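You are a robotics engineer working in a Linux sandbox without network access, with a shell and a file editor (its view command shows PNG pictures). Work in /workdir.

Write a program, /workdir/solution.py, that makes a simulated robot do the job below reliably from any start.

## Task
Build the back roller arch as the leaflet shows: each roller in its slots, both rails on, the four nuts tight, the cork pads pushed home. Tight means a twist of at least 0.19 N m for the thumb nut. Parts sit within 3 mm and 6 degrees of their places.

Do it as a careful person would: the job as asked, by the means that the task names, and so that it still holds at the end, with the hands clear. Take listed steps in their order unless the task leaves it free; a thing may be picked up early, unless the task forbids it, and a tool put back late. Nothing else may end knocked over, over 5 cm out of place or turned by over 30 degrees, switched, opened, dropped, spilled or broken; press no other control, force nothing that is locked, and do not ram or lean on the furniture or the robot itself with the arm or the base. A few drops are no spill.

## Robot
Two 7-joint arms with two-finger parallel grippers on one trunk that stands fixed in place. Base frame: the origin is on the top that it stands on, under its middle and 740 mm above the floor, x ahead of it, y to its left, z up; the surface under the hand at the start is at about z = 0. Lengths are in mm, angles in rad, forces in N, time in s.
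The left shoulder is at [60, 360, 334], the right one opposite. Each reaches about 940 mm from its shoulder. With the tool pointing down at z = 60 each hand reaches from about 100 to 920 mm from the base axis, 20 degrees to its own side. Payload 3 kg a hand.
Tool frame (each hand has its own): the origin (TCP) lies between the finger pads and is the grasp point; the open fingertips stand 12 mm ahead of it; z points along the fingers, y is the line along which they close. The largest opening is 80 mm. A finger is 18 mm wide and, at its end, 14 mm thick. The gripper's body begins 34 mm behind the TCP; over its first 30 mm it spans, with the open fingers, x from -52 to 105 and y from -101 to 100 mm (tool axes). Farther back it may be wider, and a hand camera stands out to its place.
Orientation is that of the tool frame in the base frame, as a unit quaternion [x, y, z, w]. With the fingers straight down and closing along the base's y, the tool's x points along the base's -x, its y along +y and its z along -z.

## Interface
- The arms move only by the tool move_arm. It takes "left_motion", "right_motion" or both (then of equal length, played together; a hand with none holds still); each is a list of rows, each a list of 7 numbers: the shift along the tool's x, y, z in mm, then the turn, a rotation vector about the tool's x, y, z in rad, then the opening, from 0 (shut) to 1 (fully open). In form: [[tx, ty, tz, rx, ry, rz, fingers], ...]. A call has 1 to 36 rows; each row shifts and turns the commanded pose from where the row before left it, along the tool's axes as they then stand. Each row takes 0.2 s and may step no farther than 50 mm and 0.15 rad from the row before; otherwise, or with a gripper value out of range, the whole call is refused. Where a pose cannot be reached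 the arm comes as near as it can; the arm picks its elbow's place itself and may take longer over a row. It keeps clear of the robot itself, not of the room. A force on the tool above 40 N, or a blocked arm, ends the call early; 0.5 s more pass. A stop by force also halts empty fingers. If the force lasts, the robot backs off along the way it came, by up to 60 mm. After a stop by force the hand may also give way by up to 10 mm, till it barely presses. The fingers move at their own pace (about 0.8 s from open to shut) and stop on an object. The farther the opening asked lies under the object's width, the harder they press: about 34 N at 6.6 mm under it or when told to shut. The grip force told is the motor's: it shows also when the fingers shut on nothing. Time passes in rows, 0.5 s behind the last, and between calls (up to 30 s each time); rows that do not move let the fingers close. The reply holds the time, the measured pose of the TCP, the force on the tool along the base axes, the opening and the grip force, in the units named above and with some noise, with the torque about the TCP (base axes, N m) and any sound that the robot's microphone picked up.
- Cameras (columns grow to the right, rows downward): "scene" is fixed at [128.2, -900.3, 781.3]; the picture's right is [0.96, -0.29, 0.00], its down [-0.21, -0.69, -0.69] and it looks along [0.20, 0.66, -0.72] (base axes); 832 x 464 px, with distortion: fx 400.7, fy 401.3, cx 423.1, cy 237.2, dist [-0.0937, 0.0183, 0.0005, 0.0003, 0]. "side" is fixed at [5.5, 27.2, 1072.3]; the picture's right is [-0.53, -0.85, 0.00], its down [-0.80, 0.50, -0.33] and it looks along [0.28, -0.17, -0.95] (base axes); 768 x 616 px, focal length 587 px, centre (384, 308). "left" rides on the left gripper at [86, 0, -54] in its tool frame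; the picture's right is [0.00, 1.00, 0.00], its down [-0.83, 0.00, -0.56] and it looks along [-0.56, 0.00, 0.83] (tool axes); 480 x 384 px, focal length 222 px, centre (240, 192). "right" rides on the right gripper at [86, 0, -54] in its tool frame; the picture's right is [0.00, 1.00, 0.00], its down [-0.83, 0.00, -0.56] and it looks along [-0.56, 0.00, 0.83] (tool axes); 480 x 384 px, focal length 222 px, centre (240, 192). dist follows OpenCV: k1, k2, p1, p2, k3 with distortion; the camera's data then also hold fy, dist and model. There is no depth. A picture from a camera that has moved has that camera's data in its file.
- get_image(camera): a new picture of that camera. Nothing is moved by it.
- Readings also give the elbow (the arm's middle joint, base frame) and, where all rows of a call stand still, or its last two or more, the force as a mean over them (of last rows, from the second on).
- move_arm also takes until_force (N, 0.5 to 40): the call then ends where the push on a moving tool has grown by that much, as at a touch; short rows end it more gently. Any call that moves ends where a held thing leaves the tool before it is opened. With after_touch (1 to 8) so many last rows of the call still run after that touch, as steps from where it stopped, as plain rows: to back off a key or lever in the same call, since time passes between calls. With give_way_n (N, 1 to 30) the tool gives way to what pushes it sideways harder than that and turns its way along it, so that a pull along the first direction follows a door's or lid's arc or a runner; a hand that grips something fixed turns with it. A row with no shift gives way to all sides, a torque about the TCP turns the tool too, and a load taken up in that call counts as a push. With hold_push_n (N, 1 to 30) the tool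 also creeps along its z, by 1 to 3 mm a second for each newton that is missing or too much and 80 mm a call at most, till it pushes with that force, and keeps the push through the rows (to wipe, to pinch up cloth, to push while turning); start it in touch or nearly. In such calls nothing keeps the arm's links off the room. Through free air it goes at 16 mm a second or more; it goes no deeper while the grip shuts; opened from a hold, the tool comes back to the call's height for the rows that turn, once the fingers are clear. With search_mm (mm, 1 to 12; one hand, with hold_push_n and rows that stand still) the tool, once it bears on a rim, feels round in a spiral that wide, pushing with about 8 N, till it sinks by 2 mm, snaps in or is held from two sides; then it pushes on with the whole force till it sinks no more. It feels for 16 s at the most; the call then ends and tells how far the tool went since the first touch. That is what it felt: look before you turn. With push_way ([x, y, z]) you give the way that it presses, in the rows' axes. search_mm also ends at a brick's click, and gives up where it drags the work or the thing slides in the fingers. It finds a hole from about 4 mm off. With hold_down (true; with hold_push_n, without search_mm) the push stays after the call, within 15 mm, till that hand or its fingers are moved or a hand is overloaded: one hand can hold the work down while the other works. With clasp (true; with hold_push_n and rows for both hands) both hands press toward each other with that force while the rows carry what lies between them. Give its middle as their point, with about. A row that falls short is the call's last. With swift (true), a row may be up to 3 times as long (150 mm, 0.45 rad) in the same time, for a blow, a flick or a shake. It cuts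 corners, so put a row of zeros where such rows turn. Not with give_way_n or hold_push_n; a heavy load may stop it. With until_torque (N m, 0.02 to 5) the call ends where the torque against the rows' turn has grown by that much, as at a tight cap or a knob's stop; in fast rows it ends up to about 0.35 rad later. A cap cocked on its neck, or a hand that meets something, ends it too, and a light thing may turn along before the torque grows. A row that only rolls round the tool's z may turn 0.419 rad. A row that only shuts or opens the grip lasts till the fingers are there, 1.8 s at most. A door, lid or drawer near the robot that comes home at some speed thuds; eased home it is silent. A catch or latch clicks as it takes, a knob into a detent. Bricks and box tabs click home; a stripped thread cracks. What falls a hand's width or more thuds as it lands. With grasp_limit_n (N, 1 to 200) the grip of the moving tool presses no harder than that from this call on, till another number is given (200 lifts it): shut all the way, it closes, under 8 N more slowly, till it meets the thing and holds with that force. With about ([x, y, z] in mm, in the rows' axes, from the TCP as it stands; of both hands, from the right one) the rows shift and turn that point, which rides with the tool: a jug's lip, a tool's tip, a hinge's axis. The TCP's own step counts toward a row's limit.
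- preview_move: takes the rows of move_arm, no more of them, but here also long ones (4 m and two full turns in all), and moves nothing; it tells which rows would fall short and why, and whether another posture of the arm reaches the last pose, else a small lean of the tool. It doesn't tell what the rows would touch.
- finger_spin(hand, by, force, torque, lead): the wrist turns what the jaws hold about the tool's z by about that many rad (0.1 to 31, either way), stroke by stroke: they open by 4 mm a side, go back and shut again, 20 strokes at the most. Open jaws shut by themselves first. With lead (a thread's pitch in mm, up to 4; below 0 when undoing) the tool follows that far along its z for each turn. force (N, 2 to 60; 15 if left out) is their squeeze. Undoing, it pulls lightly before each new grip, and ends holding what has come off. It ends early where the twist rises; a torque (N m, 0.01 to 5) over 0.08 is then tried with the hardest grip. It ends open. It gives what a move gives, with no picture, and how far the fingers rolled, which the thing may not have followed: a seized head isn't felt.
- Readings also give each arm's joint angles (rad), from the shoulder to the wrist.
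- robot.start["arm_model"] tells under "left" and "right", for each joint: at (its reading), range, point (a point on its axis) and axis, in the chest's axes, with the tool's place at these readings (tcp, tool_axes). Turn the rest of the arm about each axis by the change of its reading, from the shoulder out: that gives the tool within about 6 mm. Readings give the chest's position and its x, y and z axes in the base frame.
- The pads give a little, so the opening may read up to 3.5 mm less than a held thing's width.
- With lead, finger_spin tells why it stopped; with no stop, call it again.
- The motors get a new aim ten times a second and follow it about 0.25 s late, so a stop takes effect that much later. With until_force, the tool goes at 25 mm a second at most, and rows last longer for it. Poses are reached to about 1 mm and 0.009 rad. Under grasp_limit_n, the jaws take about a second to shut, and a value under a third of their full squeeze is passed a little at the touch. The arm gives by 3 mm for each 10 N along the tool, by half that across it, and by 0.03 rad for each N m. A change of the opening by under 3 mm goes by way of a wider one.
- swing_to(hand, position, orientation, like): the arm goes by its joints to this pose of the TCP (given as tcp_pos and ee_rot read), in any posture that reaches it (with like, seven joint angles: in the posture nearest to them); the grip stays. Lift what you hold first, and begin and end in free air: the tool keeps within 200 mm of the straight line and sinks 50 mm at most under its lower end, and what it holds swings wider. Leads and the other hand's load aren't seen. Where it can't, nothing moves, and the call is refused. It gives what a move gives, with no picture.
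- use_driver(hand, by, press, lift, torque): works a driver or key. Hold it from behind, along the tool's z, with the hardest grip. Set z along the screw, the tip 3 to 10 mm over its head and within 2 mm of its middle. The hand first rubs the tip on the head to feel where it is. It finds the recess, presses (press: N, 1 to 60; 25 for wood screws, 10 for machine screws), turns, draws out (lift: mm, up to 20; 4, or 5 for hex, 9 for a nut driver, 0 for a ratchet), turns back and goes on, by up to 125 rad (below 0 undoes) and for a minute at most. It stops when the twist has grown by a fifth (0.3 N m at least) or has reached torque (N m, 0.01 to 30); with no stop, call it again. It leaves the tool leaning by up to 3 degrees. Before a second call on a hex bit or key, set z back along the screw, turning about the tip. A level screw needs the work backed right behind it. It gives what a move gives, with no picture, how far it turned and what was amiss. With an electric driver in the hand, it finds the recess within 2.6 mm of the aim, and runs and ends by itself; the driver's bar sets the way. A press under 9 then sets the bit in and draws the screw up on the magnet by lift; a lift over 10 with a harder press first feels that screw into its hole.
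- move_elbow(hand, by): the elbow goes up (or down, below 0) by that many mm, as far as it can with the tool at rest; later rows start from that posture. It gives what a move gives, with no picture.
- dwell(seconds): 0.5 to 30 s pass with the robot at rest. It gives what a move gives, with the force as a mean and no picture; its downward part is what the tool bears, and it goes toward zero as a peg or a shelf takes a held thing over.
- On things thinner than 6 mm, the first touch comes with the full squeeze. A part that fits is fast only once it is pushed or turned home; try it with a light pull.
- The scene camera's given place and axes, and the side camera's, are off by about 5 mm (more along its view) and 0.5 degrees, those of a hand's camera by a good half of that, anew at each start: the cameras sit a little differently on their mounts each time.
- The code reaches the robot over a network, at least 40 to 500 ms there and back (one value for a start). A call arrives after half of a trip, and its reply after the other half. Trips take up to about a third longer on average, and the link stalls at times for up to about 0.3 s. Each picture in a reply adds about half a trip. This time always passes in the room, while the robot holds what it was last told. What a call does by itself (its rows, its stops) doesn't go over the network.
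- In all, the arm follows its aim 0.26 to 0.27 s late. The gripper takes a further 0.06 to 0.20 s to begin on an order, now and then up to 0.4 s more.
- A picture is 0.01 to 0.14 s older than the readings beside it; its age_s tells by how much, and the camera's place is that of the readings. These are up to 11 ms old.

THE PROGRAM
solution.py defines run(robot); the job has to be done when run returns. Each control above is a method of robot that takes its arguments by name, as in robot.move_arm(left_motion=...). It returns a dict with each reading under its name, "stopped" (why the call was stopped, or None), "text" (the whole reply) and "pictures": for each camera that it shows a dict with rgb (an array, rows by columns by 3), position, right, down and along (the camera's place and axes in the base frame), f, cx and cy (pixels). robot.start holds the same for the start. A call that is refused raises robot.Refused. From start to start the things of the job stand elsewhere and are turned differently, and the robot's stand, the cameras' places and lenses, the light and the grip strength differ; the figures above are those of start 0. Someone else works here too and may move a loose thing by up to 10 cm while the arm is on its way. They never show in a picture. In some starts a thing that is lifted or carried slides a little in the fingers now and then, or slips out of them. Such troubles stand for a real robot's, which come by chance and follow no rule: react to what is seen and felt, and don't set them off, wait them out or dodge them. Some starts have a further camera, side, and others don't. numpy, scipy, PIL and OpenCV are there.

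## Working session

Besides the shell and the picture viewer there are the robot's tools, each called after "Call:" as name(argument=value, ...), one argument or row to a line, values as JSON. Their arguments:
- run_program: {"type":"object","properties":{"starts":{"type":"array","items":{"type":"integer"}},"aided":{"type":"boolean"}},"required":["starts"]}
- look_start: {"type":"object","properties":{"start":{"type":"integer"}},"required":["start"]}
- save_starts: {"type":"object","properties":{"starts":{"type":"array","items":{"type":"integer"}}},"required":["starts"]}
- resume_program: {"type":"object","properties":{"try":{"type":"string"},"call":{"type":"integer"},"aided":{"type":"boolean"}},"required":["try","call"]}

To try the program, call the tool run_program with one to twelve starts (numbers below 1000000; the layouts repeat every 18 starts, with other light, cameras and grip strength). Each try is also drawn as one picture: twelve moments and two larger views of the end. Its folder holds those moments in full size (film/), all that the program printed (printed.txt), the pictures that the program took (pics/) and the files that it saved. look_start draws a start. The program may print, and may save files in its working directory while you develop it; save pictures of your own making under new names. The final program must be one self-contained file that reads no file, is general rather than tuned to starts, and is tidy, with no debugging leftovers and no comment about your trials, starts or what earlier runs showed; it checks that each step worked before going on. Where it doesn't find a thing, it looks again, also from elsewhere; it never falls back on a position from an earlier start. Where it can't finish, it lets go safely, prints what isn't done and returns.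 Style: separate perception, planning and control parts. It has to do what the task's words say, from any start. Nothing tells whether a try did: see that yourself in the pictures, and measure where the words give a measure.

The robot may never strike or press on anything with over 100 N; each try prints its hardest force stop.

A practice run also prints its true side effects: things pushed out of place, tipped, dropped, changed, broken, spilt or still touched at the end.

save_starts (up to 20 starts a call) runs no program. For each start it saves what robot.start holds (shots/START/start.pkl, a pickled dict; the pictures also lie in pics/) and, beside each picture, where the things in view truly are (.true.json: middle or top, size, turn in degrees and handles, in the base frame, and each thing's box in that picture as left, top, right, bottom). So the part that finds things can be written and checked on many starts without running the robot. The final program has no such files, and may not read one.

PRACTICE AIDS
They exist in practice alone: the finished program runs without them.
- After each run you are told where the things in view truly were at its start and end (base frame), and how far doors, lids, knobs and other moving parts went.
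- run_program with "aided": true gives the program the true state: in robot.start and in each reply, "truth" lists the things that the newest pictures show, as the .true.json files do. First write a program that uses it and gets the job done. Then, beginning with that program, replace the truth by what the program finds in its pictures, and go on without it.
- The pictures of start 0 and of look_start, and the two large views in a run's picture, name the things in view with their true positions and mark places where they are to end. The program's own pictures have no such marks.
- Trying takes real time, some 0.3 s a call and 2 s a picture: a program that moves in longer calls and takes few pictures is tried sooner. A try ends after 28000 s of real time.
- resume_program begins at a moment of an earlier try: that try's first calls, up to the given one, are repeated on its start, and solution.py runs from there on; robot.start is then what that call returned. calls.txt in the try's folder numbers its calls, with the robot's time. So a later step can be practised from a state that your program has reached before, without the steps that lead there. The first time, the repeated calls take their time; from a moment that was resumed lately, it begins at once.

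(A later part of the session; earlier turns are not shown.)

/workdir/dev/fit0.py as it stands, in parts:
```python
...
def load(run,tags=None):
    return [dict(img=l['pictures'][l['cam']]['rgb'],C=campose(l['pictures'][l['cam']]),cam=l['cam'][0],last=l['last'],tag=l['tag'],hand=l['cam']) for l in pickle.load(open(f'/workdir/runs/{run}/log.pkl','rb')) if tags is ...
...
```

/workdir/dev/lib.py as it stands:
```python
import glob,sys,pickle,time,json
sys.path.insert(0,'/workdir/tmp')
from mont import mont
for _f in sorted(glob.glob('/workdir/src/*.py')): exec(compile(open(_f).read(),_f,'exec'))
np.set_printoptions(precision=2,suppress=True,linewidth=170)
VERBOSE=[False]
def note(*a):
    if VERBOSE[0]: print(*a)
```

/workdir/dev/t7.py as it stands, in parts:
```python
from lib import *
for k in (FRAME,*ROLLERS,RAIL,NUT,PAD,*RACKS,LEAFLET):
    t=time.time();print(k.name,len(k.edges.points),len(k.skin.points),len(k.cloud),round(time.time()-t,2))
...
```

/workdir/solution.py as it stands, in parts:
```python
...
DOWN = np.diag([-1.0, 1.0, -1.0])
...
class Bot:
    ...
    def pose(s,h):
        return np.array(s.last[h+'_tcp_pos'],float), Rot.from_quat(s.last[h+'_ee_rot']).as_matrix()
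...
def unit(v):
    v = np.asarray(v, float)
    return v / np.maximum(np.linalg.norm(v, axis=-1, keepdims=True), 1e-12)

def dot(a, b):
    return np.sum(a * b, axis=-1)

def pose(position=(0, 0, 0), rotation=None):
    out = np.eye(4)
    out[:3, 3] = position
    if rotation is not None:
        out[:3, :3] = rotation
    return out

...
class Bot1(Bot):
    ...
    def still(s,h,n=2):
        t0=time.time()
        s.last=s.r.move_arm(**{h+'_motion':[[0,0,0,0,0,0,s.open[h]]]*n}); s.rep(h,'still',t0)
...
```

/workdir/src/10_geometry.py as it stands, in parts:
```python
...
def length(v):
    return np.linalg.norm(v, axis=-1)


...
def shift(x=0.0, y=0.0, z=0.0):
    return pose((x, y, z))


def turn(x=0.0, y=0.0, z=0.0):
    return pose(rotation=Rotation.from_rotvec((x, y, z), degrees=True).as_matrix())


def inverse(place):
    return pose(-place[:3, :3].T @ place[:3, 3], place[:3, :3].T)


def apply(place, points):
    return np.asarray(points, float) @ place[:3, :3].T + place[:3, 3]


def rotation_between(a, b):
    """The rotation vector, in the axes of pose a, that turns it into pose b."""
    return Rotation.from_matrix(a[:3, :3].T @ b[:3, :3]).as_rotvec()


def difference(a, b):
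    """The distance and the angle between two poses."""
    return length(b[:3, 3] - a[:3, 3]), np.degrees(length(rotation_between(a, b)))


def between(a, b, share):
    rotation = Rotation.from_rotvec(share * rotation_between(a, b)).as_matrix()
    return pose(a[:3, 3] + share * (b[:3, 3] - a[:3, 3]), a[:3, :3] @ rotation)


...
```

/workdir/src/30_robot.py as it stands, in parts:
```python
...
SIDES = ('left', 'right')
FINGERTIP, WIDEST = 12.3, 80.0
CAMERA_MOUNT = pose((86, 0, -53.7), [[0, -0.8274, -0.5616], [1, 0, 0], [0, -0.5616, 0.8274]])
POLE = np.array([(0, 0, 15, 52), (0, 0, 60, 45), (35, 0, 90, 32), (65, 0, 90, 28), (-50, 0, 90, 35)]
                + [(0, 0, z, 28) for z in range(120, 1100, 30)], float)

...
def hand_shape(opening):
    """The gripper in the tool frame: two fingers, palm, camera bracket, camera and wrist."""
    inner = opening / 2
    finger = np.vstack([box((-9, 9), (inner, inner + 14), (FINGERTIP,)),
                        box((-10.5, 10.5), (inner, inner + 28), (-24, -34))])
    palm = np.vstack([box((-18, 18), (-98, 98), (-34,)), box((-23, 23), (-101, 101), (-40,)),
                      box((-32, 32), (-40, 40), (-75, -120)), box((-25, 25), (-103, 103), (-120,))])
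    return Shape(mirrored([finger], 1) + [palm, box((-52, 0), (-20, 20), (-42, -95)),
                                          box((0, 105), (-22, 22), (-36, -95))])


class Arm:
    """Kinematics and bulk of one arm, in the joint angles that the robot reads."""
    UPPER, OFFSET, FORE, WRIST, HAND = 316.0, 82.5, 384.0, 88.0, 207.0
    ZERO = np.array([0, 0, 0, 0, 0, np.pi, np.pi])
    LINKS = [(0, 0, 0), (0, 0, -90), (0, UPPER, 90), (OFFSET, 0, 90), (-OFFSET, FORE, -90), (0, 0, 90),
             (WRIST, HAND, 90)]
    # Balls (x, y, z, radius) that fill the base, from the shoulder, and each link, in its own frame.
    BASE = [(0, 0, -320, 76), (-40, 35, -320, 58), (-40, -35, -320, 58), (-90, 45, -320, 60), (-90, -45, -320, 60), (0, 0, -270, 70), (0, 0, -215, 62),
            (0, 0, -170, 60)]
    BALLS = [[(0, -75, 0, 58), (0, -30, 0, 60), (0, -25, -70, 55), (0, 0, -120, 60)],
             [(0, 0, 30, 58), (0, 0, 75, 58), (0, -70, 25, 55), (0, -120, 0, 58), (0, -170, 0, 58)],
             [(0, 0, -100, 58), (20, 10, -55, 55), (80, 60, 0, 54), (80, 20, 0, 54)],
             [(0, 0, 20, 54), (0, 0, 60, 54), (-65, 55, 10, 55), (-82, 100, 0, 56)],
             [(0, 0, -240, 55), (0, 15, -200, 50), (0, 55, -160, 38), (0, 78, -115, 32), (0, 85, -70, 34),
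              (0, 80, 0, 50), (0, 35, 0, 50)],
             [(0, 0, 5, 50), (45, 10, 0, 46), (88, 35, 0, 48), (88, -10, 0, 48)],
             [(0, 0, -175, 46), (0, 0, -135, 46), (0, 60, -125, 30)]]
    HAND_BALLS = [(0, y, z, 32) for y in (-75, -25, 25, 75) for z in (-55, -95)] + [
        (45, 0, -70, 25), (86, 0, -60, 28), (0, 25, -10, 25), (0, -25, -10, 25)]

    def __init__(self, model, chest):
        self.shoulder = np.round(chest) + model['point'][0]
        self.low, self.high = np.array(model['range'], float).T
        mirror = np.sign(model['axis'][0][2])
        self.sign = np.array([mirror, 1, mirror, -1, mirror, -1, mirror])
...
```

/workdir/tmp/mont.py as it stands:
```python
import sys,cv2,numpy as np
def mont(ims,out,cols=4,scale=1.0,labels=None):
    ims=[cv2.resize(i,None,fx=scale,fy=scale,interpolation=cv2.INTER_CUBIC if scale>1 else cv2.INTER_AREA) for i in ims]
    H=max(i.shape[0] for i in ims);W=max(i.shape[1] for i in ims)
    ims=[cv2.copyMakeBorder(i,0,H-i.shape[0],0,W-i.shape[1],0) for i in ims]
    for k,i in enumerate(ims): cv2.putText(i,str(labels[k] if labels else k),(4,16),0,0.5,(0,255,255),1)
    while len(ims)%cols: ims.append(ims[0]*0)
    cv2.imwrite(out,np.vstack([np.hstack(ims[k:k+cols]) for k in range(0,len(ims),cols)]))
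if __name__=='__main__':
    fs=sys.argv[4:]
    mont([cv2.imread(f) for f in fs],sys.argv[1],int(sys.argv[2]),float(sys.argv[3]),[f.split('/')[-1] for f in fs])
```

View /workdir/tmp/m.png

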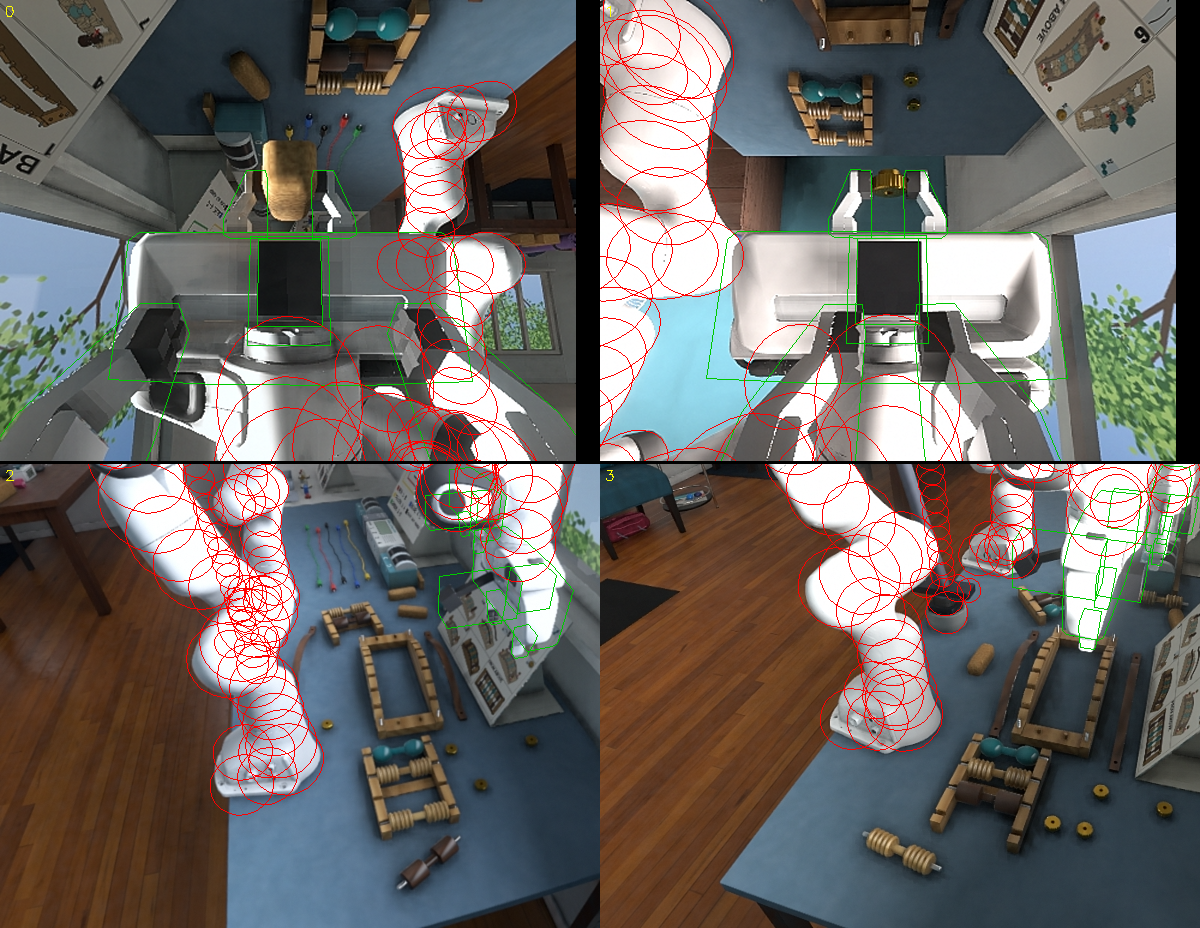

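```bash
cd /workdir && python3 - <<'E'
s=open('src/30_robot.py').read()
s=s.replace("(0, 60, -125, 30)","(0, -60, -125, 30)").replace("(-90, 45, -320, 60), (-90, -45, -320, 60)","(-85, 45, -320, 58), (-85, -45, -320, 58)")
s=s.replace("[(0, 0, z, 28) for z in range(120, 1100, 30)]","[(22 - 0.18 * z, 0, z, 24) for z in range(125, 1000, 35)]")
s=s.replace("box((-32, 32), (-40, 40), (-75, -120)), box((-25, 25), (-103, 103), (-120,))","box((-32, 32), (-40, 40), (-90, -120)), box((-22, 22), (-103, 103), (-120,))")
s=s.replace("box((-52, 0), (-20, 20), (-42, -95))","box((-52, 0), (-18, 18), (-43, -85))")
open('src/30_robot.py','w').write(s)
E
sed -i 's/^for k in (FRAME,\*ROLLERS/for k in () and (FRAME,*ROLLERS/' dev/t7.py
cat > src/50_planning.py <<'E'

# ======================================================================================
# Planning: postures, paths and viewpoints
# ======================================================================================

ARM_MARGIN, TRAVEL_MARGIN, FAR = 12.0, 20.0, 30.0


class Obstacles:
    """All that stands on the table, as a cloud of points, and the table top itself."""

    def __init__(self, clouds):
        self.points = np.vstack([[(0, 0, -FAR)], *clouds])
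        self.tree = cKDTree(self.points, balanced_tree=False)

    def gaps(self, points, reach=FAR):
        """How far each point is from the nearest obstacle, the table aside, up to a reach."""
        return np.minimum(self.tree.query(points, distance_upper_bound=reach)[0], reach)

    def hand_gap(self, tool, opening, reach=FAR):
        """How far the hand is from the nearest obstacle, the table aside, up to a reach."""
        hand, gap = hand_shape(round(opening)), reach
        near = self.points[self.points[:, 2] > hand_floor(tool, opening) - reach]
        near = apply(inverse(tool), near[np.abs(near[:, 1] - tool[1, 3]) < 180 + reach]).T
        for piece, planes in zip(hand.pieces, hand.planes):
            some = near
            for axis, (low, high) in enumerate(zip(piece.min(0) - gap, piece.max(0) + gap)):
                some = some[:, (some[axis] > low) & (some[axis] < high)]
            gap = (planes[:, :3] @ some + planes[:, 3:]).max(0).min(initial=gap)
            if gap < 0:
                break
        return gap


def hand_floor(tool, opening):
    """The height of the hand's lowest point."""
    return apply(tool, hand_shape(round(opening)).corners)[:, 2].min()


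def ball_gaps(these, those):
    """The least gap between two sets of balls, each (..., count, 4)."""
    these, those = these[..., :, None, :], those[..., None, :, :]
    return (length(these[..., :3] - those[..., :3]) - these[..., 3] - those[..., 3]).min((-1, -2))


class ArmPlanner:
    """Finds postures and paths for one arm while the other one stands still."""

    def __init__(self, arm, joints, obstacles, other_arm, other_joints):
        self.arm, self.joints, self.obstacles = arm, joints, obstacles
        self.rest_of_robot = np.vstack([POLE, other_arm.base, other_arm.balls(other_joints)])

    def arm_gaps(self, postures):
        """For each posture, how near the arm comes to the robot, and its links to the room."""
        balls, part = self.arm.balls(postures), self.arm.part_of_ball
        links, outer = balls[:, (part >= 2) & (part < 7)], balls[:, part >= 4]
        to_room = np.minimum(self.obstacles.gaps(links[..., :3], 60 + FAR), links[..., 2]) - links[..., 3]
        return np.min([to_room.min(1), ball_gaps(balls[:, part >= 1], self.rest_of_robot),
                       ball_gaps(outer, self.arm.base), ball_gaps(outer, balls[:, part <= 1]),
                       ball_gaps(balls[:, part == 7], balls[:, part == 4])], axis=0)

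    def strain(self, postures):
        """How awkward postures are: near a joint's end, or with elbow or wrist turned over."""
        room = np.minimum(postures - self.arm.low, self.arm.high - postures)
        cramped = np.maximum(0, 1 - room / (0.3, 0.3, 0.3, 0.05, 0.3, 0.2, 0.25))
        stretched = np.maximum(0, 0.9 - postures[..., 3])
        return 3 * dot(cramped, cramped) + 20 * stretched ** 2 + postures ** 2 @ (0.25, 0, 0.6, 0, 0.4, 0, 0)

    def posture(self, tool, near=None, within=np.inf, pull=0.5):
        """The best free posture for a tool pose and its cost, or None. Postures close to near are preferred."""
        near = self.joints if near is None else near
        postures = self.arm.postures(tool)
        travel = np.abs(postures - near).max(1, initial=0)
        postures, costs = postures[travel < within], (self.strain(postures) + pull * travel)[travel < within]
        order = np.argsort(costs)
        for batch in (order[:2], order[2:32:3], order[32::6]):
            free = batch[self.arm_gaps(postures[batch]) > ARM_MARGIN] if len(batch) else batch
            if len(free):
                return postures[free[0]], costs[free[0]]
        return None

    def path_is_free(self, start, goal, opening, load):
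        """Whether the joints can go straight from start to goal, with load (points in the tool frame) in hand."""
        postures = np.linspace(start, goal, 2 + int(np.abs(goal - start).max() / 0.035))
        arm_gaps = self.arm_gaps(postures)
        if arm_gaps.min() < min(ARM_MARGIN, arm_gaps[0], arm_gaps[-1]) - 1:
            return False
        tools = self.arm.tool(postures)
        points = tools[:, :3, 3]
        if (points[:, 2].min() < points[[0, -1], 2].min() - 40
                or length(points - np.linspace(points[0], points[-1], len(points))).max() > 170):
            return False

        def gap(tool):
            carried = apply(tool, load)
            return min(self.obstacles.hand_gap(tool, opening), hand_floor(tool, opening),
                       self.obstacles.gaps(carried).min(initial=FAR), carried[:, 2].min(initial=FAR))

        needed = np.minimum(*(gap(tools[end]) - 3 + 0.1 * length(points - points[end]) for end in (0, -1)))
        return all(gap(tool) > min(need, TRAVEL_MARGIN) for tool, need in zip(tools, needed))

    def waypoints(self, goal, random):
        """Postures by way of which the arm might get to the goal: above both ends, between them and at random."""
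        found = []
        for share, lift in itertools.product((0, 0.25, 0.5, 0.75, 1), (0, 50, 110, 220)):
            near = self.joints + share * (goal - self.joints)
            choice = self.posture(shift(z=lift) @ self.arm.tool(near), near, pull=3)
            if choice:
                found.append(choice[0])
        centres = self.joints + random.random((150, 1)) * (goal - self.joints)
        scattered = np.clip(centres + random.normal(0, 0.6, (150, 7)), self.arm.low + 0.1, self.arm.high - 0.1)
        tools = self.arm.tool(scattered)
        sensible = (self.arm_gaps(scattered) > FAR - 1) & (tools[:, 2, 3] > 100) & (tools[:, 2, 2] < -0.3)
        return found + list(scattered[sensible][:40])

    def route(self, goal, opening, load, barred, random):
        """The postures of a short free path to the goal, or None. No leg of it heads for a barred posture first."""
        def usable(a, b):
            return (not (a is self.joints and any(np.abs(b - posture).max() < 0.05 for posture in barred))
                    and self.path_is_free(a, b, opening, load))

        def effort(a, b):
            return 0.5 + length((a - b) * (1, 1.3, 0.8, 1, 0.5, 0.5, 0.4))

        if usable(self.joints, goal):
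            return [goal]
        nodes = [self.joints, goal] + self.waypoints(goal, random)
        queue, reached = [(0.0, 0.0, [0])], set()
        while queue:
            _, spent, path = heapq.heappop(queue)
            here = path[-1]
            if here in reached or (here and not usable(nodes[path[-2]], nodes[here])):
                continue
            if here == 1:
                return [nodes[i] for i in path[1:]]
            reached.add(here)
            for i in set(range(len(nodes))) - reached:
                cost = spent + effort(nodes[here], nodes[i])
                heapq.heappush(queue, (cost + (effort(nodes[i], goal) if i != 1 else 0), cost, path + [i]))
        return None

    def viewpoints(self, target, distance, opening, unlike=(), slants=(0, 22, 40)):
        """Tool poses with postures from which the hand's camera sees the target, the handiest first.

        They differ as far as is easy from the tool poses in unlike. A slant is the view's angle from straight down.
        """
        sight = unit((-0.41, 0, 0.912))
        found = []
        for yaw, slant in itertools.product(range(0, 360, 30), slants):
            tool = turn(z=yaw) @ turn(y=24 - slant) @ DOWN
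            tool[:3, 3] = target - apply(tool, distance * sight + CAMERA_MOUNT[:3, 3])
            if min(hand_floor(tool, opening), self.obstacles.hand_gap(tool, opening)) < FAR:
                continue
            choice = self.posture(tool)
            if choice:
                line = np.linspace(target, apply(tool, CAMERA_MOUNT[:3, 3]), 20)[2:]
                robot = np.vstack([self.rest_of_robot, self.arm.base, self.arm.balls(choice[0])[self.arm.part_of_ball < 5]])
                hidden = ball_gaps(np.c_[line, np.zeros(len(line))], robot) < 5 or self.obstacles.gaps(line[4:]).min() < 10
                alike = sum(max(0, 1 - difference(tool, other)[1] / 100) for other in unlike)
                found.append((choice[1] + 6 * alike + 20 * hidden, len(found), tool, choice[0]))
        return [(tool, joints) for _, _, tool, joints in sorted(found)]

E
cat > src/60_control.py <<'E'

# ======================================================================================
# Control
# ======================================================================================

class Link:
    """The calls to the robot, and its newest readings."""

    def __init__(self, robot):
        self.robot, self.readings = robot, robot.start

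    def call(self, name, **arguments):
        """Runs one control; False if it was refused."""
        try:
            self.readings = getattr(self.robot, name)(**arguments)
        except self.robot.Refused as refusal:
            note('REFUSED', name, refusal)  # dev
            return False
        return True


class Hand:
    """Drives one arm and its gripper. It keeps track of the commanded pose, from which rows are counted."""

    def __init__(self, link, side):
        self.link, self.side = link, side
        self.aim, self.opening = self.tool, min(self.gap, WIDEST)

    def read(self, name):
        return np.array(self.link.readings[f'{self.side}_{name}'], float)

    @property
    def tool(self):
        return pose(self.read('tcp_pos'), Rotation.from_quat(self.read('ee_rot')).as_matrix())

    @property
    def joints(self):
        return self.read('joint angles')

    @property
    def gap(self):
        return float(self.read('finger_gap'))

    @property
    def twist(self):
        """The torque in N m that resists a turn about the tool's z."""
        return -self.read('wrist_torque') @ self.tool[:3, 2]

    def row(self, step=(0, 0, 0), rotation=(0, 0, 0)):
        return [*map(float, step), *map(float, rotation), self.opening / WIDEST]

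    def rows_to(self, target, step=40.0, turn_step=0.14):
        """The rows of a straight move; the aim goes on to the target."""
        way, rotation = target[:3, 3] - self.aim[:3, 3], rotation_between(self.aim, target)
        count = int(max(length(way) / step, length(rotation) / turn_step)) + 1
        rows = [self.row(way @ between(self.aim, target, i / count)[:3, :3] / count, rotation / count)
                for i in range(count)]
        self.aim = target
        return rows

    def play(self, rows, **options):
        """Runs rows; True if they ran to their end."""
        for first in range(0, len(rows), 36):
            done = self.link.call('move_arm', **{f'{self.side}_motion': rows[first:first + 36]}, **options)
            if not done or self.link.readings['stopped'] or 'reach' in self.link.readings['text']:
                self.aim = self.tool
                return False
        return True

    def move(self, target, step=40.0, **options):
        """Goes straight to a pose; True if it got there."""
        return self.play(self.rows_to(target, step), **options)

    def rest(self, rows=1):
        self.play([self.row()] * rows)

    def open_to(self, opening):
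        if opening != self.opening:
            self.opening = opening
            self.rest()

    def swing(self, target, joints):
        """Goes by the joints to a pose, in the given posture; False if the robot declines."""
        done = self.link.call('swing_to', hand=self.side, position=target[:3, 3].tolist(), like=joints.tolist(),
                              orientation=Rotation.from_matrix(target[:3, :3]).as_quat().tolist())
        if done:
            self.aim = self.tool if self.link.readings['stopped'] else target
        return done

    def picture(self):
        """A picture from this hand's camera, once the arm has settled."""
        self.rest()
        return self.link.robot.get_image(camera=self.side)['pictures'][self.side]

E
cat > dev/trace.py <<'E'


# ---- development wrapper (not part of the final program) ----
import pickle as _pickle, time as _time, traceback as _tb
np.set_printoptions(precision=2, suppress=True, linewidth=200)
_LOG = open('log.txt', 'w'); _NOW = [0.0, 0]
def _fmt(a):
    if isinstance(a, np.ndarray) and a.shape == (4, 4):
        return '<%.1f %.1f %.1f|%.1f %.1f %.1f>' % (*a[:3, 3], *Rotation.from_matrix(a[:3, :3] @ (DOWN[:3, :3] if a[2, 2] < -0.2 else np.eye(3))).as_euler('ZYX', degrees=True))
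    if isinstance(a, Body): return a.kind.name + _fmt(a.pose)
    if isinstance(a, (float, np.floating)): return '%.2f' % a
    if isinstance(a, (list, tuple)): return '[' + ' '.join(map(_fmt, a)) + ']'
    return str(a)
def note(*a): print('%.0f #%d' % tuple(_NOW), *map(_fmt, a), file=_LOG, flush=True)
class _Traced:
    def __init__(s, robot):
        s.r = robot; s.start = robot.start; s.Refused = robot.Refused; s.f = open('trace.pkl', 'wb'); s.c = open('moves.txt', 'w')
        _pickle.dump(('start', {}, {k: v for k, v in robot.start.items() if k != 'pictures'}), s.f)
    def __getattr__(s, name):
        def call(**k):
            _NOW[1] += 1; t0 = _time.time()
            try: r = getattr(s.r, name)(**k)
            except s.r.Refused as e:
                _pickle.dump((name, k, str(e)), s.f); raise
            keep = dict(r)
            if name == 'get_image':
                keep['pictures'] = {c: dict(p, rgb=cv2.imencode('.png', p['rgb'])[1]) for c, p in r['pictures'].items()}
            elif 't' in r:
                _NOW[0] = r['t']; h = k.get('hand') or ('left' if 'left_motion' in k else 'right')
                say = [l for l in r['text'].split('\n') if not l.startswith(('left_', 'right_', 'chest', 't:', 'left joints', 'right joints', 'stops so', 'truth'))]
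                print('%.0f #%d' % tuple(_NOW), name[:5], h[0], len(k.get(h + '_motion', [])), _fmt(pose(r[h + '_tcp_pos'], Rotation.from_quat(r[h + '_ee_rot']).as_matrix())), 'F', r[h + '_force'], 'M', r[h + '_wrist_torque'], 'gap', r[h + '_finger_gap'], '%.1fs' % (_time.time() - t0), *[x[:130] for x in say], file=s.c, flush=True)
            _pickle.dump((name, k, keep), s.f); s.f.flush()
            return r
        return call
_run = run
def run(robot):
    t0, c0 = _time.time(), _time.process_time()
    try: _run(_Traced(robot))
    except Exception:
        note(_tb.format_exc()); raise
    finally: note('real', _time.time() - t0, 'cpu', _time.process_time() - c0)
E
cat > dev/survey_run.py <<'E'

def run(robot):
    link = Link(robot); hands = {s: Hand(link, s) for s in SIDES}
    arms = {s: Arm(robot.start['arm_model'][s], robot.start['chest position']) for s in SIDES}
    g = np.mgrid[-100:900:20, -1100:900:20].reshape(2, -1).T
    lid = np.c_[g, np.interp(g[:, 0], (430, 600), (100, 265))]
    obs = Obstacles([lid]); rnd = np.random.default_rng(0)
    other = dict(left='right', right='left')
    def planner(s): return ArmPlanner(arms[s], hands[s].joints, obs, arms[other[s]], hands[other[s]].joints)
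    def travel(s, tool, joints):
        barred = []
        for _ in range(6):
            path = planner(s).route(joints, 80, np.zeros((0, 3)), barred, rnd)
            if path is None: note('no route'); continue
            for q in path:
                if not hands[s].swing(tool if q is joints else arms[s].tool(q), q): barred.append(q); break
            else: return True
    def park(s):
        tool = shift(300, 640 if s == 'left' else -680, 330) @ turn(z=45 if s == 'left' else -45) @ DOWN
        travel(s, tool, planner(s).posture(tool)[0])
    def look(s, target, dist, unlike=(), slants=(0, 22, 40)):
        for tool, joints in planner(s).viewpoints(np.array(target, float), dist, 80, unlike, slants)[:3]:
            if travel(s, tool, joints):
                note('look', s, target, tool, joints); hands[s].picture(); return tool
        note('no view', target); return np.eye(4)
    frame = [t for t in robot.start['truth'] if t['name'] == 'arch frame'][0]['centre']
    park('right')
    for s, spots in (('left', [(420, 370), (170, 150), (420, 100), (170, -100)]), ('right', [(150, -700), (420, -760), (440, -490), (420, -220)])):
        for x, y in spots: look(s, (x, y, 0), 400, slants=(0, 10))
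        seen = []
        for dist in (300, 230, 230): seen.append(look(s, frame, dist, seen, (15, 30)))
        park(s)
E
cat > build.sh <<'E'
#!/bin/bash
# usage: build.sh [final | extra files...]
cd /workdir
if [ "$1" = final ]; then cat src/*.py | grep -v '# dev$' | sed 's/Refused as refusal:/Refused:/' > solution.py
else cat src/*.py "$@" dev/trace.py > solution.py; fi
python3 -m py_compile solution.py && wc -l solution.py; rm -rf __pycache__
E
chmod +x build.sh; ./build.sh dev/survey_run.py; df -h /workdir | tail -1
```

```text
749 solution.py
/dev/vda        252G  1.7G   80G   2% /
```

Call:
run_program(
  starts=[1,11],
  aided=true,
)

```text
start 1: the program ran to its end; ended at 65 s after 46 calls; force stops 0; side effects: none; picture: runs/009_start1/film.png
truly, at the start (base frame, mm): arch frame middle [350.0, -178.0, 37.0], turned -93.0 degrees; smooth roller middle [279.0, 110.0, 24.0], turned -83.0 degrees; ridged roller middle [273.0, 166.0, 24.0], turned -83.0 degrees; ball roller middle [295.0, -422.0, 24.0], turned -90.0 degrees; ridged roller middle [295.0, -477.0, 24.0], turned -90.0 degrees; ball roller middle [590.0, 173.0, 17.0], turned -16.0 degrees; ridged roller middle [295.0, -589.0, 24.0], turned -90.0 degrees; smooth roller middle [290.0, -681.0, 18.0], turned 116.0 degrees; curved rail middle [119.0, -40.0, 26.0], turned 76.0 degrees; cork pad middle [472.0, 126.0, 14.0], turned -116.0 degrees; curved rail middle [478.0, -166.0, 26.0], turned -93.0 degrees; cork pad middle [466.0, 242.0, 14.0], turned -87.0 degrees; thumb nut middle [439.0, -544.0, 8.0], turned -71.0 degrees; thumb nut middle [158.0, -288.0, 8.0], turned -61.0 degrees; thumb nut middle [411.0, -437.0, 8.0], turned -47.0 degrees; thumb nut middle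 [592.0, -462.0, 8.0], turned 164.0 degrees
truly, at the end (base frame, mm): arch frame middle [350.0, -178.0, 37.0], turned -93.0 degrees; smooth roller middle [279.0, 110.0, 24.0], turned -83.0 degrees; ridged roller middle [273.0, 166.0, 24.0], turned -83.0 degrees; ball roller middle [295.0, -422.0, 24.0], turned -90.0 degrees; ridged roller middle [295.0, -477.0, 24.0], turned -90.0 degrees; ball roller middle [590.0, 173.0, 17.0], turned -16.0 degrees; ridged roller middle [295.0, -589.0, 24.0], turned -90.0 degrees; smooth roller middle [290.0, -681.0, 18.0], turned 116.0 degrees; curved rail middle [119.0, -40.0, 26.0], turned 76.0 degrees; cork pad middle [472.0, 126.0, 14.0], turned -116.0 degrees; curved rail middle [478.0, -166.0, 26.0], turned -93.0 degrees; cork pad middle [466.0, 242.0, 14.0], turned -87.0 degrees; thumb nut middle [439.0, -544.0, 8.0], turned -71.0 degrees; thumb nut middle [158.0, -288.0, 8.0], turned -61.0 degrees; thumb nut middle [411.0, -437.0, 8.0], turned -47.0 degrees; thumb nut middle [592.0, -462.0, 8.0], turned 164.0 degrees

start 11: the program ran to its end; ended at 74 s after 80 calls; force stops 0; side effects: none; picture: runs/009_start11/film.png
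truly, at the start (base frame, mm): arch frame middle [356.0, -357.0, 37.0], turned -90.0 degrees; smooth roller middle [326.0, -72.0, 24.0], turned -90.0 degrees; ridged roller middle [326.0, -16.0, 24.0], turned -90.0 degrees; ball roller middle [224.0, -614.0, 24.0], turned -88.0 degrees; ridged roller middle [225.0, -669.0, 24.0], turned -88.0 degrees; ball roller middle [326.0, -128.0, 24.0], turned -90.0 degrees; ridged roller middle [301.0, -885.0, 18.0], turned -77.0 degrees; smooth roller middle [461.0, -736.0, 18.0], turned 2.0 degrees; curved rail middle [189.0, -342.0, 26.0], turned -85.0 degrees; cork pad middle [356.0, 67.0, 14.0], turned -138.0 degrees; curved rail middle [457.0, -430.0, 26.0], turned -90.0 degrees; cork pad middle [517.0, -82.0, 14.0], turned -116.0 degrees; thumb nut middle [388.0, -616.0, 8.0], turned -157.0 degrees; thumb nut middle [405.0, -667.0, 8.0], turned -37.0 degrees; thumb nut middle [163.0, -563.0, 8.0], turned 179.0 degrees; thumb nut middle [617.0, -639.0, 8.0], turned 97.0 degrees
truly, at the end (base frame, mm): arch frame middle [356.0, -357.0, 37.0], turned -90.0 degrees; smooth roller middle [326.0, -72.0, 24.0], turned -90.0 degrees; ridged roller middle [326.0, -16.0, 24.0], turned -90.0 degrees; ball roller middle [224.0, -614.0, 24.0], turned -88.0 degrees; ridged roller middle [225.0, -669.0, 24.0], turned -88.0 degrees; ball roller middle [326.0, -128.0, 24.0], turned -90.0 degrees; ridged roller middle [301.0, -885.0, 18.0], turned -77.0 degrees; smooth roller middle [461.0, -736.0, 18.0], turned 2.0 degrees; curved rail middle [189.0, -342.0, 26.0], turned -85.0 degrees; cork pad middle [356.0, 67.0, 14.0], turned -138.0 degrees; curved rail middle [457.0, -430.0, 26.0], turned -90.0 degrees; cork pad middle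 [517.0, -82.0, 14.0], turned -116.0 degrees; thumb nut middle [388.0, -616.0, 8.0], turned -157.0 degrees; thumb nut middle [405.0, -667.0, 8.0], turned -37.0 degrees; thumb nut middle [163.0, -563.0, 8.0], turned 179.0 degrees; thumb nut middle [617.0, -639.0, 8.0], turned 97.0 degrees
```

```bash
cd /workdir; ls runs; cat runs/009*/log.txt; tail -n 3 runs/*start11/log.txt; du -sh runs/009*; python3 tmp/mont.py tmp/m.png 5 0.7 $(ls runs/*start11/pics/*.png | tail -n 14)
```

```text
002_start0
003_start0
004_start0
005_start0
006_start0
007_start0
008_start0
009_start1
009_start11
4 #2 look left [420 370 0] <475.3 370.0 316.0|0.0 24.0 0.0> [-0.02 -0.12  0.    2.2  -0.01  1.48 -0.02]
7 #5 look left [170 150 0] <217.9 122.4 316.0|-30.0 24.0 -0.0> [ 0.45 -0.6   0.39  2.6   0.3   1.53  0.13]
10 #8 look left [420 100 0] <419.6 100.0 320.8|0.0 14.0 0.0> [ 0.4  -0.18  0.17  2.27  0.17  1.26  0.49]
13 #11 look left [170 -100 0] <217.9 -127.6 316.0|-30.0 24.0 -0.0> [0.63 0.13 0.56 1.94 0.19 1.43 0.61]
16 #14 look left [350.00 -178.00 37.00] <348.1 -176.9 260.0|-30.0 9.0 -0.0> [ 0.82  0.34  0.26  1.79 -0.    1.16  0.55]
21 #17 look left [350.00 -178.00 37.00] <336.0 -186.1 192.5|-150.0 9.0 0.0> [ 0.85  0.38  0.31  1.95 -0.35  0.88 -1.25]
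26 #20 look left [350.00 -178.00 37.00] <350.0 -202.6 191.4|90.0 -6.0 0.0> [ 0.68  0.51  0.48  1.78 -0.32  1.02 -3.41]
36 #25 look right [150 -700 0] <149.8 -699.6 320.8|-60.0 14.0 0.0> [-0.9  -0.48 -0.35  2.51 -0.2   1.33 -0.08]
40 #28 look right [420 -760 0] <419.6 -759.8 320.8|-30.0 14.0 0.0> [-0.58  0.12 -0.25  1.91 -0.04  1.35 -0.29]
43 #31 look right [440 -490 0] <439.6 -490.0 320.8|0.0 14.0 0.0> [-0.25 -0.29 -0.05  2.38 -0.09  1.29 -0.26]
46 #34 look right [420 -220 0] <419.6 -220.2 320.8|30.0 14.0 0.0> [ 0.11 -0.34  0.26  2.42  0.04  1.3  -0.2 ]
49 #37 look right [350.00 -178.00 37.00] <348.1 -179.1 260.0|30.0 9.0 0.0> [ 0.37 -0.47  0.19  2.7   0.1   1.06 -0.05]
53 #40 look right [350.00 -178.00 37.00] <336.0 -169.9 192.5|150.0 9.0 0.0> [ 0.55 -0.43  0.1   2.94 -0.19  0.58 -1.82]
58 #43 look right [350.00 -178.00 37.00] <362.3 -156.7 191.4|-120.0 -6.0 0.0> [ 0.92 -0.28 -0.33  2.75 -0.19  0.76 -3.44]
65 #46 real 27.37 cpu 0.96
6 #3 look left [420 370 0] <467.9 397.6 316.0|30.0 24.0 0.0> [-0.19 -0.16  0.02  2.25  0.15  1.45  0.31]
8 #6 look left [170 150 0] <225.3 150.0 316.0|0.0 24.0 0.0> [ 0.37 -0.72  0.3   2.71  0.42  1.51  0.46]
11 #9 look left [420 100 0] <419.6 99.8 320.8|30.0 14.0 0.0> [ 0.44 -0.23  0.1   2.34  0.26  1.17  0.94]
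14 #12 look left [170 -100 0] <225.3 -100.0 316.0|0.0 24.0 0.0> [ 0.65 -0.05  0.44  2.16  0.41  1.26  0.91]
18 #15 look left [356.00 -357.00 37.00] <326.1 -305.2 251.8|-60.0 -6.0 0.0> [ 0.97  0.55  0.27  1.54 -0.19  0.97  0.25]
18 #18 REFUSED swing_to it found no way there; nothing moved
22 #20 REFUSED swing_to it found no way there; nothing moved
23 #22 REFUSED swing_to it found no way there; nothing moved
23 #23 REFUSED swing_to it found no way there; nothing moved
25 #25 REFUSED swing_to it found no way there; nothing moved
25 #26 REFUSED swing_to it found no way there; nothing moved
25 #27 REFUSED swing_to it found no way there; nothing moved
25 #28 REFUSED swing_to it found no way there; nothing moved
25 #29 REFUSED swing_to it found no way there; nothing moved
25 #30 REFUSED swing_to it found no way there; nothing moved
25 #31 REFUSED swing_to it found no way there; nothing moved
27 #33 REFUSED swing_to it found no way there; nothing moved
29 #34 look left [356.00 -357.00 37.00] <347.9 -343.0 192.5|120.0 9.0 0.0> [ 0.94  0.75  0.33  1.4  -0.32  0.88 -2.84]
30 #37 REFUSED swing_to it found no way there; nothing moved
33 #39 REFUSED swing_to it found no way there; nothing moved
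33 #40 REFUSED swing_to it found no way there; nothing moved
33 #41 REFUSED swing_to it found no way there; nothing moved
34 #43 REFUSED swing_to it found no way there; nothing moved
34 #44 REFUSED swing_to it found no way there; nothing moved
34 #45 REFUSED swing_to it found no way there; nothing moved
34 #46 REFUSED swing_to it found no way there; nothing moved
34 #47 REFUSED swing_to it found no way there; nothing moved
36 #49 REFUSED swing_to it found no way there; nothing moved
37 #51 REFUSED swing_to it found no way there; nothing moved
37 #52 REFUSED swing_to it found no way there; nothing moved
43 #53 look left [356.00 -357.00 37.00] <364.1 -343.0 192.5|60.0 9.0 0.0> [ 1.55  0.9  -0.64  1.24  0.69  1.11  1.87]
54 #59 look right [150 -700 0] <197.9 -727.6 316.0|-30.0 24.0 -0.0> [-0.76 -0.25 -0.32  2.34 -0.29  1.42 -0.44]
56 #62 look right [420 -760 0] <419.6 -759.8 320.8|-30.0 14.0 0.0> [-0.58  0.12 -0.25  1.91 -0.04  1.35 -0.29]
58 #65 look right [440 -490 0] <439.6 -490.0 320.8|0.0 14.0 0.0> [-0.25 -0.29 -0.05  2.38 -0.09  1.29 -0.26]
61 #68 look right [420 -220 0] <419.6 -220.2 320.8|30.0 14.0 0.0> [ 0.11 -0.34  0.26  2.42  0.04  1.3  -0.2 ]
63 #71 look right [356.00 -357.00 37.00] <353.8 -357.0 260.0|0.0 9.0 0.0> [ 0.02 -0.63 -0.01  2.83 -0.    1.1   0.01]
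68 #74 look right [356.00 -357.00 37.00] <368.3 -378.3 191.4|120.0 -6.0 -0.0> [ 0.09 -0.48 -0.21  2.94 -0.02  0.73 -2.18]
72 #77 look right [356.00 -357.00 37.00] <364.1 -343.0 192.5|60.0 9.0 0.0> [-0.04 -0.48  0.17  2.93 -0.07  0.77 -0.89]
74 #80 real 34.64 cpu 2.26
68 #74 look right [356.00 -357.00 37.00] <368.3 -378.3 191.4|120.0 -6.0 -0.0> [ 0.09 -0.48 -0.21  2.94 -0.02  0.73 -2.18]
72 #77 look right [356.00 -357.00 37.00] <364.1 -343.0 192.5|60.0 9.0 0.0> [-0.04 -0.48  0.17  2.93 -0.07  0.77 -0.89]
74 #80 real 34.64 cpu 2.26
14M	runs/009_start1
15M	runs/009_start11
```

View /workdir/tmp/m.png

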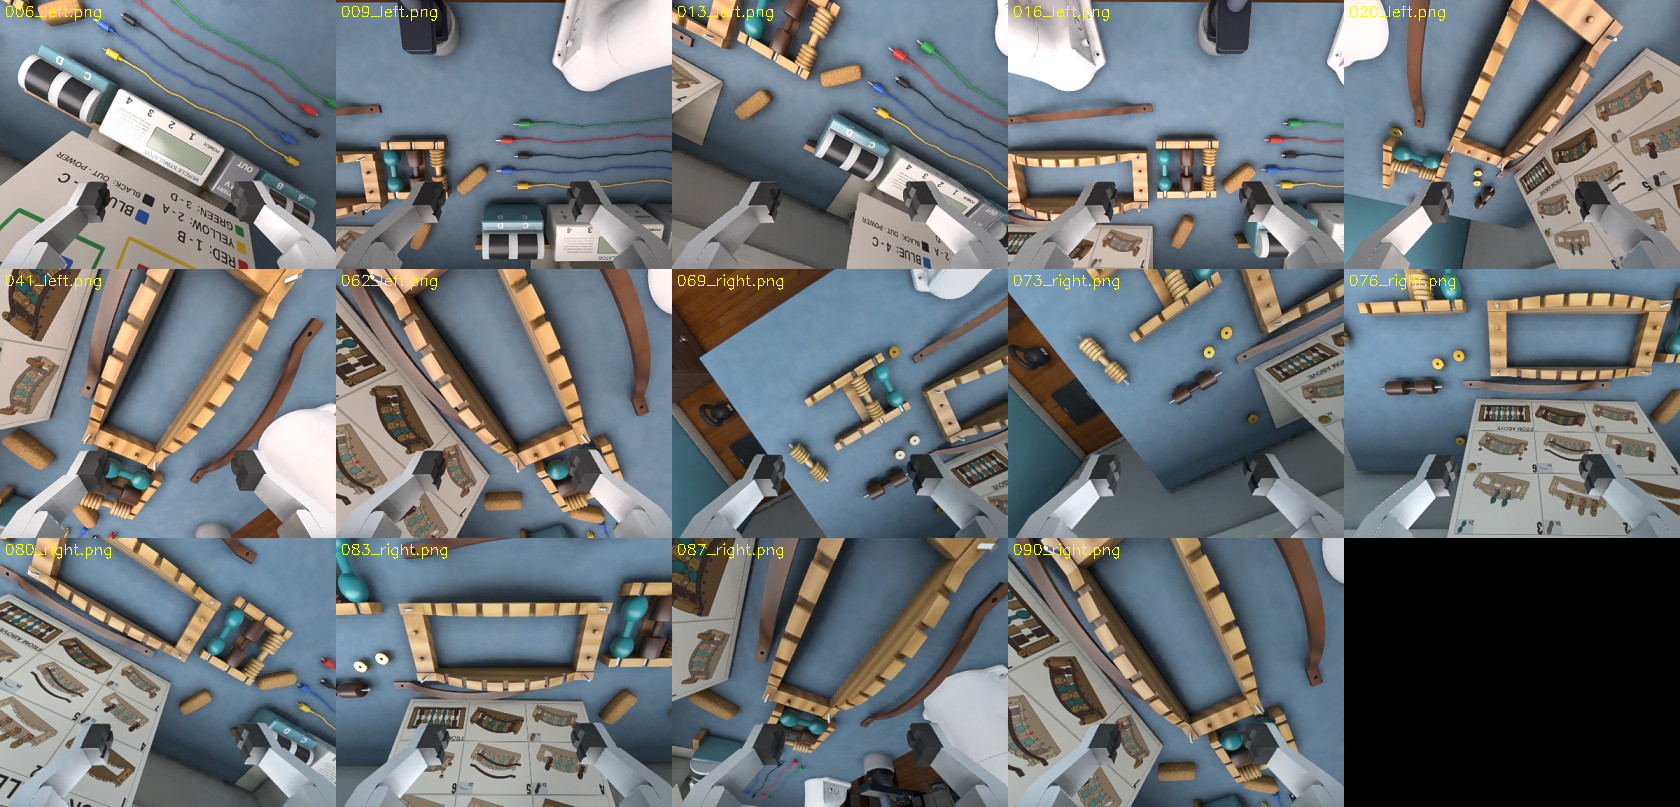

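```bash
cd /workdir && cat >> dev/lib.py <<'E'
def trace(run):
    out=[];f=open(glob.glob(f'/workdir/runs/{run}/trace.pkl')[0],'rb')
    while True:
        try: out.append(pickle.load(f))
        except Exception: return out
OTHER=dict(left='right',right='left')
E
cd dev && cat > t9.py <<'E'
from lib import *
T=trace(sys.argv[1]);st=T[0][2];arms={s:Arm(st['arm_model'][s],st['chest position']) for s in SIDES};last=st
for i,(n,k,r) in enumerate(T):
    if n=='swing_to' and int(sys.argv[2])<=i<=int(sys.argv[3]):
        s=k['hand'];A=arms[s];O=arms[OTHER[s]];q0=np.array(last[s+'_joint angles']);Q=np.linspace(q0,k['like'],30)
        B=A.balls(Q);o=np.vstack([O.base,O.balls(last[OTHER[s]+'_joint angles'])])
        print(i,'REF' if isinstance(r,str) else 'ok ',np.round(k['position']),np.array(k['like']),'dq %.2f'%np.abs(Q[-1]-q0).max(),'other',[int(ball_gaps(B[:,A.part_of_ball==p],o).min()) for p in(4,5,6,7)],'xmax',int(B[:,A.part_of_ball==7][...,0].max()))
    if isinstance(r,dict) and 't' in r: last=r
E
python3 t9.py 009_start11 10 56
```

```text
12 ok  [ 225. -100.  316.] [ 0.65 -0.05  0.44  2.16  0.41  1.26  0.91] dq 0.32 other [174, 219, 181, 101] xmax 476
15 ok  [ 326. -305.  252.] [ 0.97  0.55  0.27  1.54 -0.19  0.97  0.25] dq 0.66 other [65, 128, 110, 58] xmax 388
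18 REF [ 342. -349.  192.] [ 1.    0.78  0.29  1.33 -0.37  0.96 -2.27] dq 2.53 other [18, 101, 107, 47] xmax 417
19 ok  [ 338. -339.  208.] [ 1.    0.72  0.28  1.38 -0.32  0.96 -1.64] dq 1.90 other [28, 108, 108, 47] xmax 416
20 REF [ 342. -349.  192.] [ 1.    0.78  0.29  1.33 -0.37  0.96 -2.27] dq 0.63 other [18, 101, 107, 122] xmax 417
21 ok  [ 339. -342.  203.] [ 0.98  0.74  0.32  1.37 -0.36  0.97 -1.79] dq 0.15 other [26, 106, 108, 125] xmax 417
22 REF [ 342. -349.  192.] [ 1.    0.78  0.29  1.33 -0.37  0.96 -2.27] dq 0.49 other [18, 101, 107, 122] xmax 417
23 REF [ 341. -347.  195.] [ 1.    0.77  0.3   1.34 -0.37  0.96 -2.15] dq 0.37 other [20, 102, 108, 129] xmax 417
24 ok  [ 341. -345.  198.] [ 0.99  0.76  0.3   1.35 -0.36  0.96 -2.03] dq 0.25 other [22, 104, 108, 131] xmax 417
25 REF [ 342. -349.  192.] [ 1.    0.78  0.29  1.33 -0.37  0.96 -2.27] dq 0.24 other [18, 101, 107, 122] xmax 413
26 REF [ 341. -348.  194.] [ 1.    0.77  0.29  1.33 -0.37  0.96 -2.21] dq 0.18 other [19, 101, 107, 125] xmax 413
27 REF [ 342. -365.  192.] [ 1.09  0.98  0.28  0.94 -0.4   1.3  -1.25] dq 0.78 other [13, 93, 107, 96] xmax 419
28 REF [ 342. -359.  195.] [ 1.04  0.87  0.3   1.14 -0.38  1.13 -1.64] dq 0.39 other [16, 98, 107, 126] xmax 419
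29 REF [ 339. -346.  198.] [ 0.98  0.76  0.31  1.35 -0.37  0.96 -2.03] dq 0.00 other [22, 103, 107, 130] xmax 413
30 REF [ 341. -353.  197.] [ 1.04  0.81  0.26  1.25 -0.34  1.04 -1.85] dq 0.18 other [17, 99, 107, 130] xmax 418
31 REF [ 343. -363.  194.] [ 1.09  0.92  0.24  1.04 -0.35  1.21 -1.46] dq 0.57 other [13, 95, 107, 111] xmax 420
32 ok  [ 342. -359.  245.] [ 1.06  0.82  0.27  1.09 -0.34  1.22 -1.67] dq 0.36 other [22, 98, 107, 121] xmax 420
33 REF [ 342. -365.  192.] [ 1.09  0.98  0.28  0.94 -0.4   1.3  -1.25] dq 0.43 other [13, 93, 118, 96] xmax 419
34 ok  [ 348. -343.  192.] [ 0.94  0.75  0.33  1.4  -0.32  0.88 -2.84] dq 1.16 other [35, 99, 95, 92] xmax 422
37 REF [ 342. -365.  192.] [ 1.09  0.98  0.28  0.94 -0.4   1.3  -1.25] dq 1.57 other [13, 93, 96, 92] xmax 426
38 ok  [ 346. -362.  192.] [ 1.04  0.93  0.31  1.05 -0.4   1.2  -1.64] dq 1.18 other [19, 101, 96, 92] xmax 426
39 REF [ 342. -365.  192.] [ 1.09  0.98  0.28  0.94 -0.4   1.3  -1.25] dq 0.39 other [13, 93, 118, 96] xmax 422
40 REF [ 345. -364.  192.] [ 1.06  0.94  0.28  1.02 -0.38  1.22 -1.55] dq 0.09 other [17, 98, 120, 120] xmax 422
41 REF [ 343. -365.  192.] [ 1.06  0.97  0.31  0.96 -0.42  1.28 -1.34] dq 0.30 other [15, 96, 118, 104] xmax 422
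42 ok  [ 345. -363.  192.] [ 1.04  0.93  0.31  1.05 -0.4   1.2  -1.64] dq 0.01 other [18, 100, 120, 129] xmax 422
43 REF [ 342. -365.  192.] [ 1.09  0.98  0.28  0.94 -0.4   1.3  -1.25] dq 0.39 other [13, 93, 118, 96] xmax 422
44 REF [ 345. -363.  192.] [ 1.04  0.92  0.31  1.05 -0.4   1.2  -1.64] dq 0.01 other [18, 100, 120, 128] xmax 422
45 REF [ 341. -362.  191.] [ 1.07  0.88  0.25  1.12 -0.34  1.13 -1.82] dq 0.18 other [13, 95, 114, 128] xmax 422
46 REF [ 340. -359.  191.] [ 1.05  0.85  0.27  1.19 -0.35  1.08 -1.97] dq 0.33 other [12, 95, 110, 128] xmax 422
47 REF [ 340. -355.  192.] [ 1.03  0.81  0.28  1.26 -0.36  1.02 -2.12] dq 0.48 other [14, 97, 108, 128] xmax 422
48 ok  [ 340. -355.  242.] [ 1.1   0.75  0.18  1.22 -0.25  1.1  -2.18] dq 0.54 other [18, 100, 114, 128] xmax 422
49 REF [ 342. -349.  192.] [ 1.11  0.76  0.14  1.34 -0.24  0.94 -2.33] dq 0.16 other [13, 96, 107, 122] xmax 411
50 ok  [ 340. -354.  229.] [ 1.09  0.76  0.19  1.25 -0.27  1.06 -2.21] dq 0.04 other [29, 107, 113, 127] xmax 411
51 REF [ 342. -349.  192.] [ 1.11  0.76  0.14  1.34 -0.24  0.94 -2.33] dq 0.13 other [13, 96, 107, 122] xmax 410
52 REF [ 340. -352.  211.] [ 1.1   0.76  0.17  1.29 -0.25  1.   -2.27] dq 0.07 other [19, 100, 111, 124] xmax 410
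53 ok  [ 364. -343.  192.] [ 1.55  0.9  -0.64  1.24  0.69  1.11  1.87] dq 4.07 other [26, 105, 113, 83] xmax 436
56 ok  [617. -41. 394.] [ 0.9   0.41 -0.39  1.39  0.26  1.33  1.57] dq 0.63 other [58, 121, 123, 111] xmax 685
```

```bash
cd /workdir && python3 - <<'E'
s=open('src/50_planning.py').read()
s=s.replace("np.vstack([POLE, other_arm.base, other_arm.balls(other_joints)])","np.vstack([POLE, other_arm.base, other_arm.balls(other_joints) + (0, 0, 0, 16)])")
open('src/50_planning.py','w').write(s)
s=open('dev/survey_run.py').read()
s=s.replace("(430, 600), (100, 265)","(440, 660, 680), (100, 400, 900)")
s=s.replace("    park('right')\n","""    for h in hands.values():
        t = h.tool; t[0, 3] = min(t[0, 3], 400); t[2, 3] = 350; h.move(t)
    park('right')
""")
s=s.replace("[(420, 370), (170, 150), (420, 100), (170, -100)]","[(340, 480), (380, 240), (380, 0), (150, 0)]").replace("[(150, -700), (420, -760), (440, -490), (420, -220)]","[(150, -680), (380, -740), (380, -490), (380, -240)]")
open('dev/survey_run.py','w').write(s)
E
./build.sh dev/survey_run.py
```

```text
751 solution.py
```

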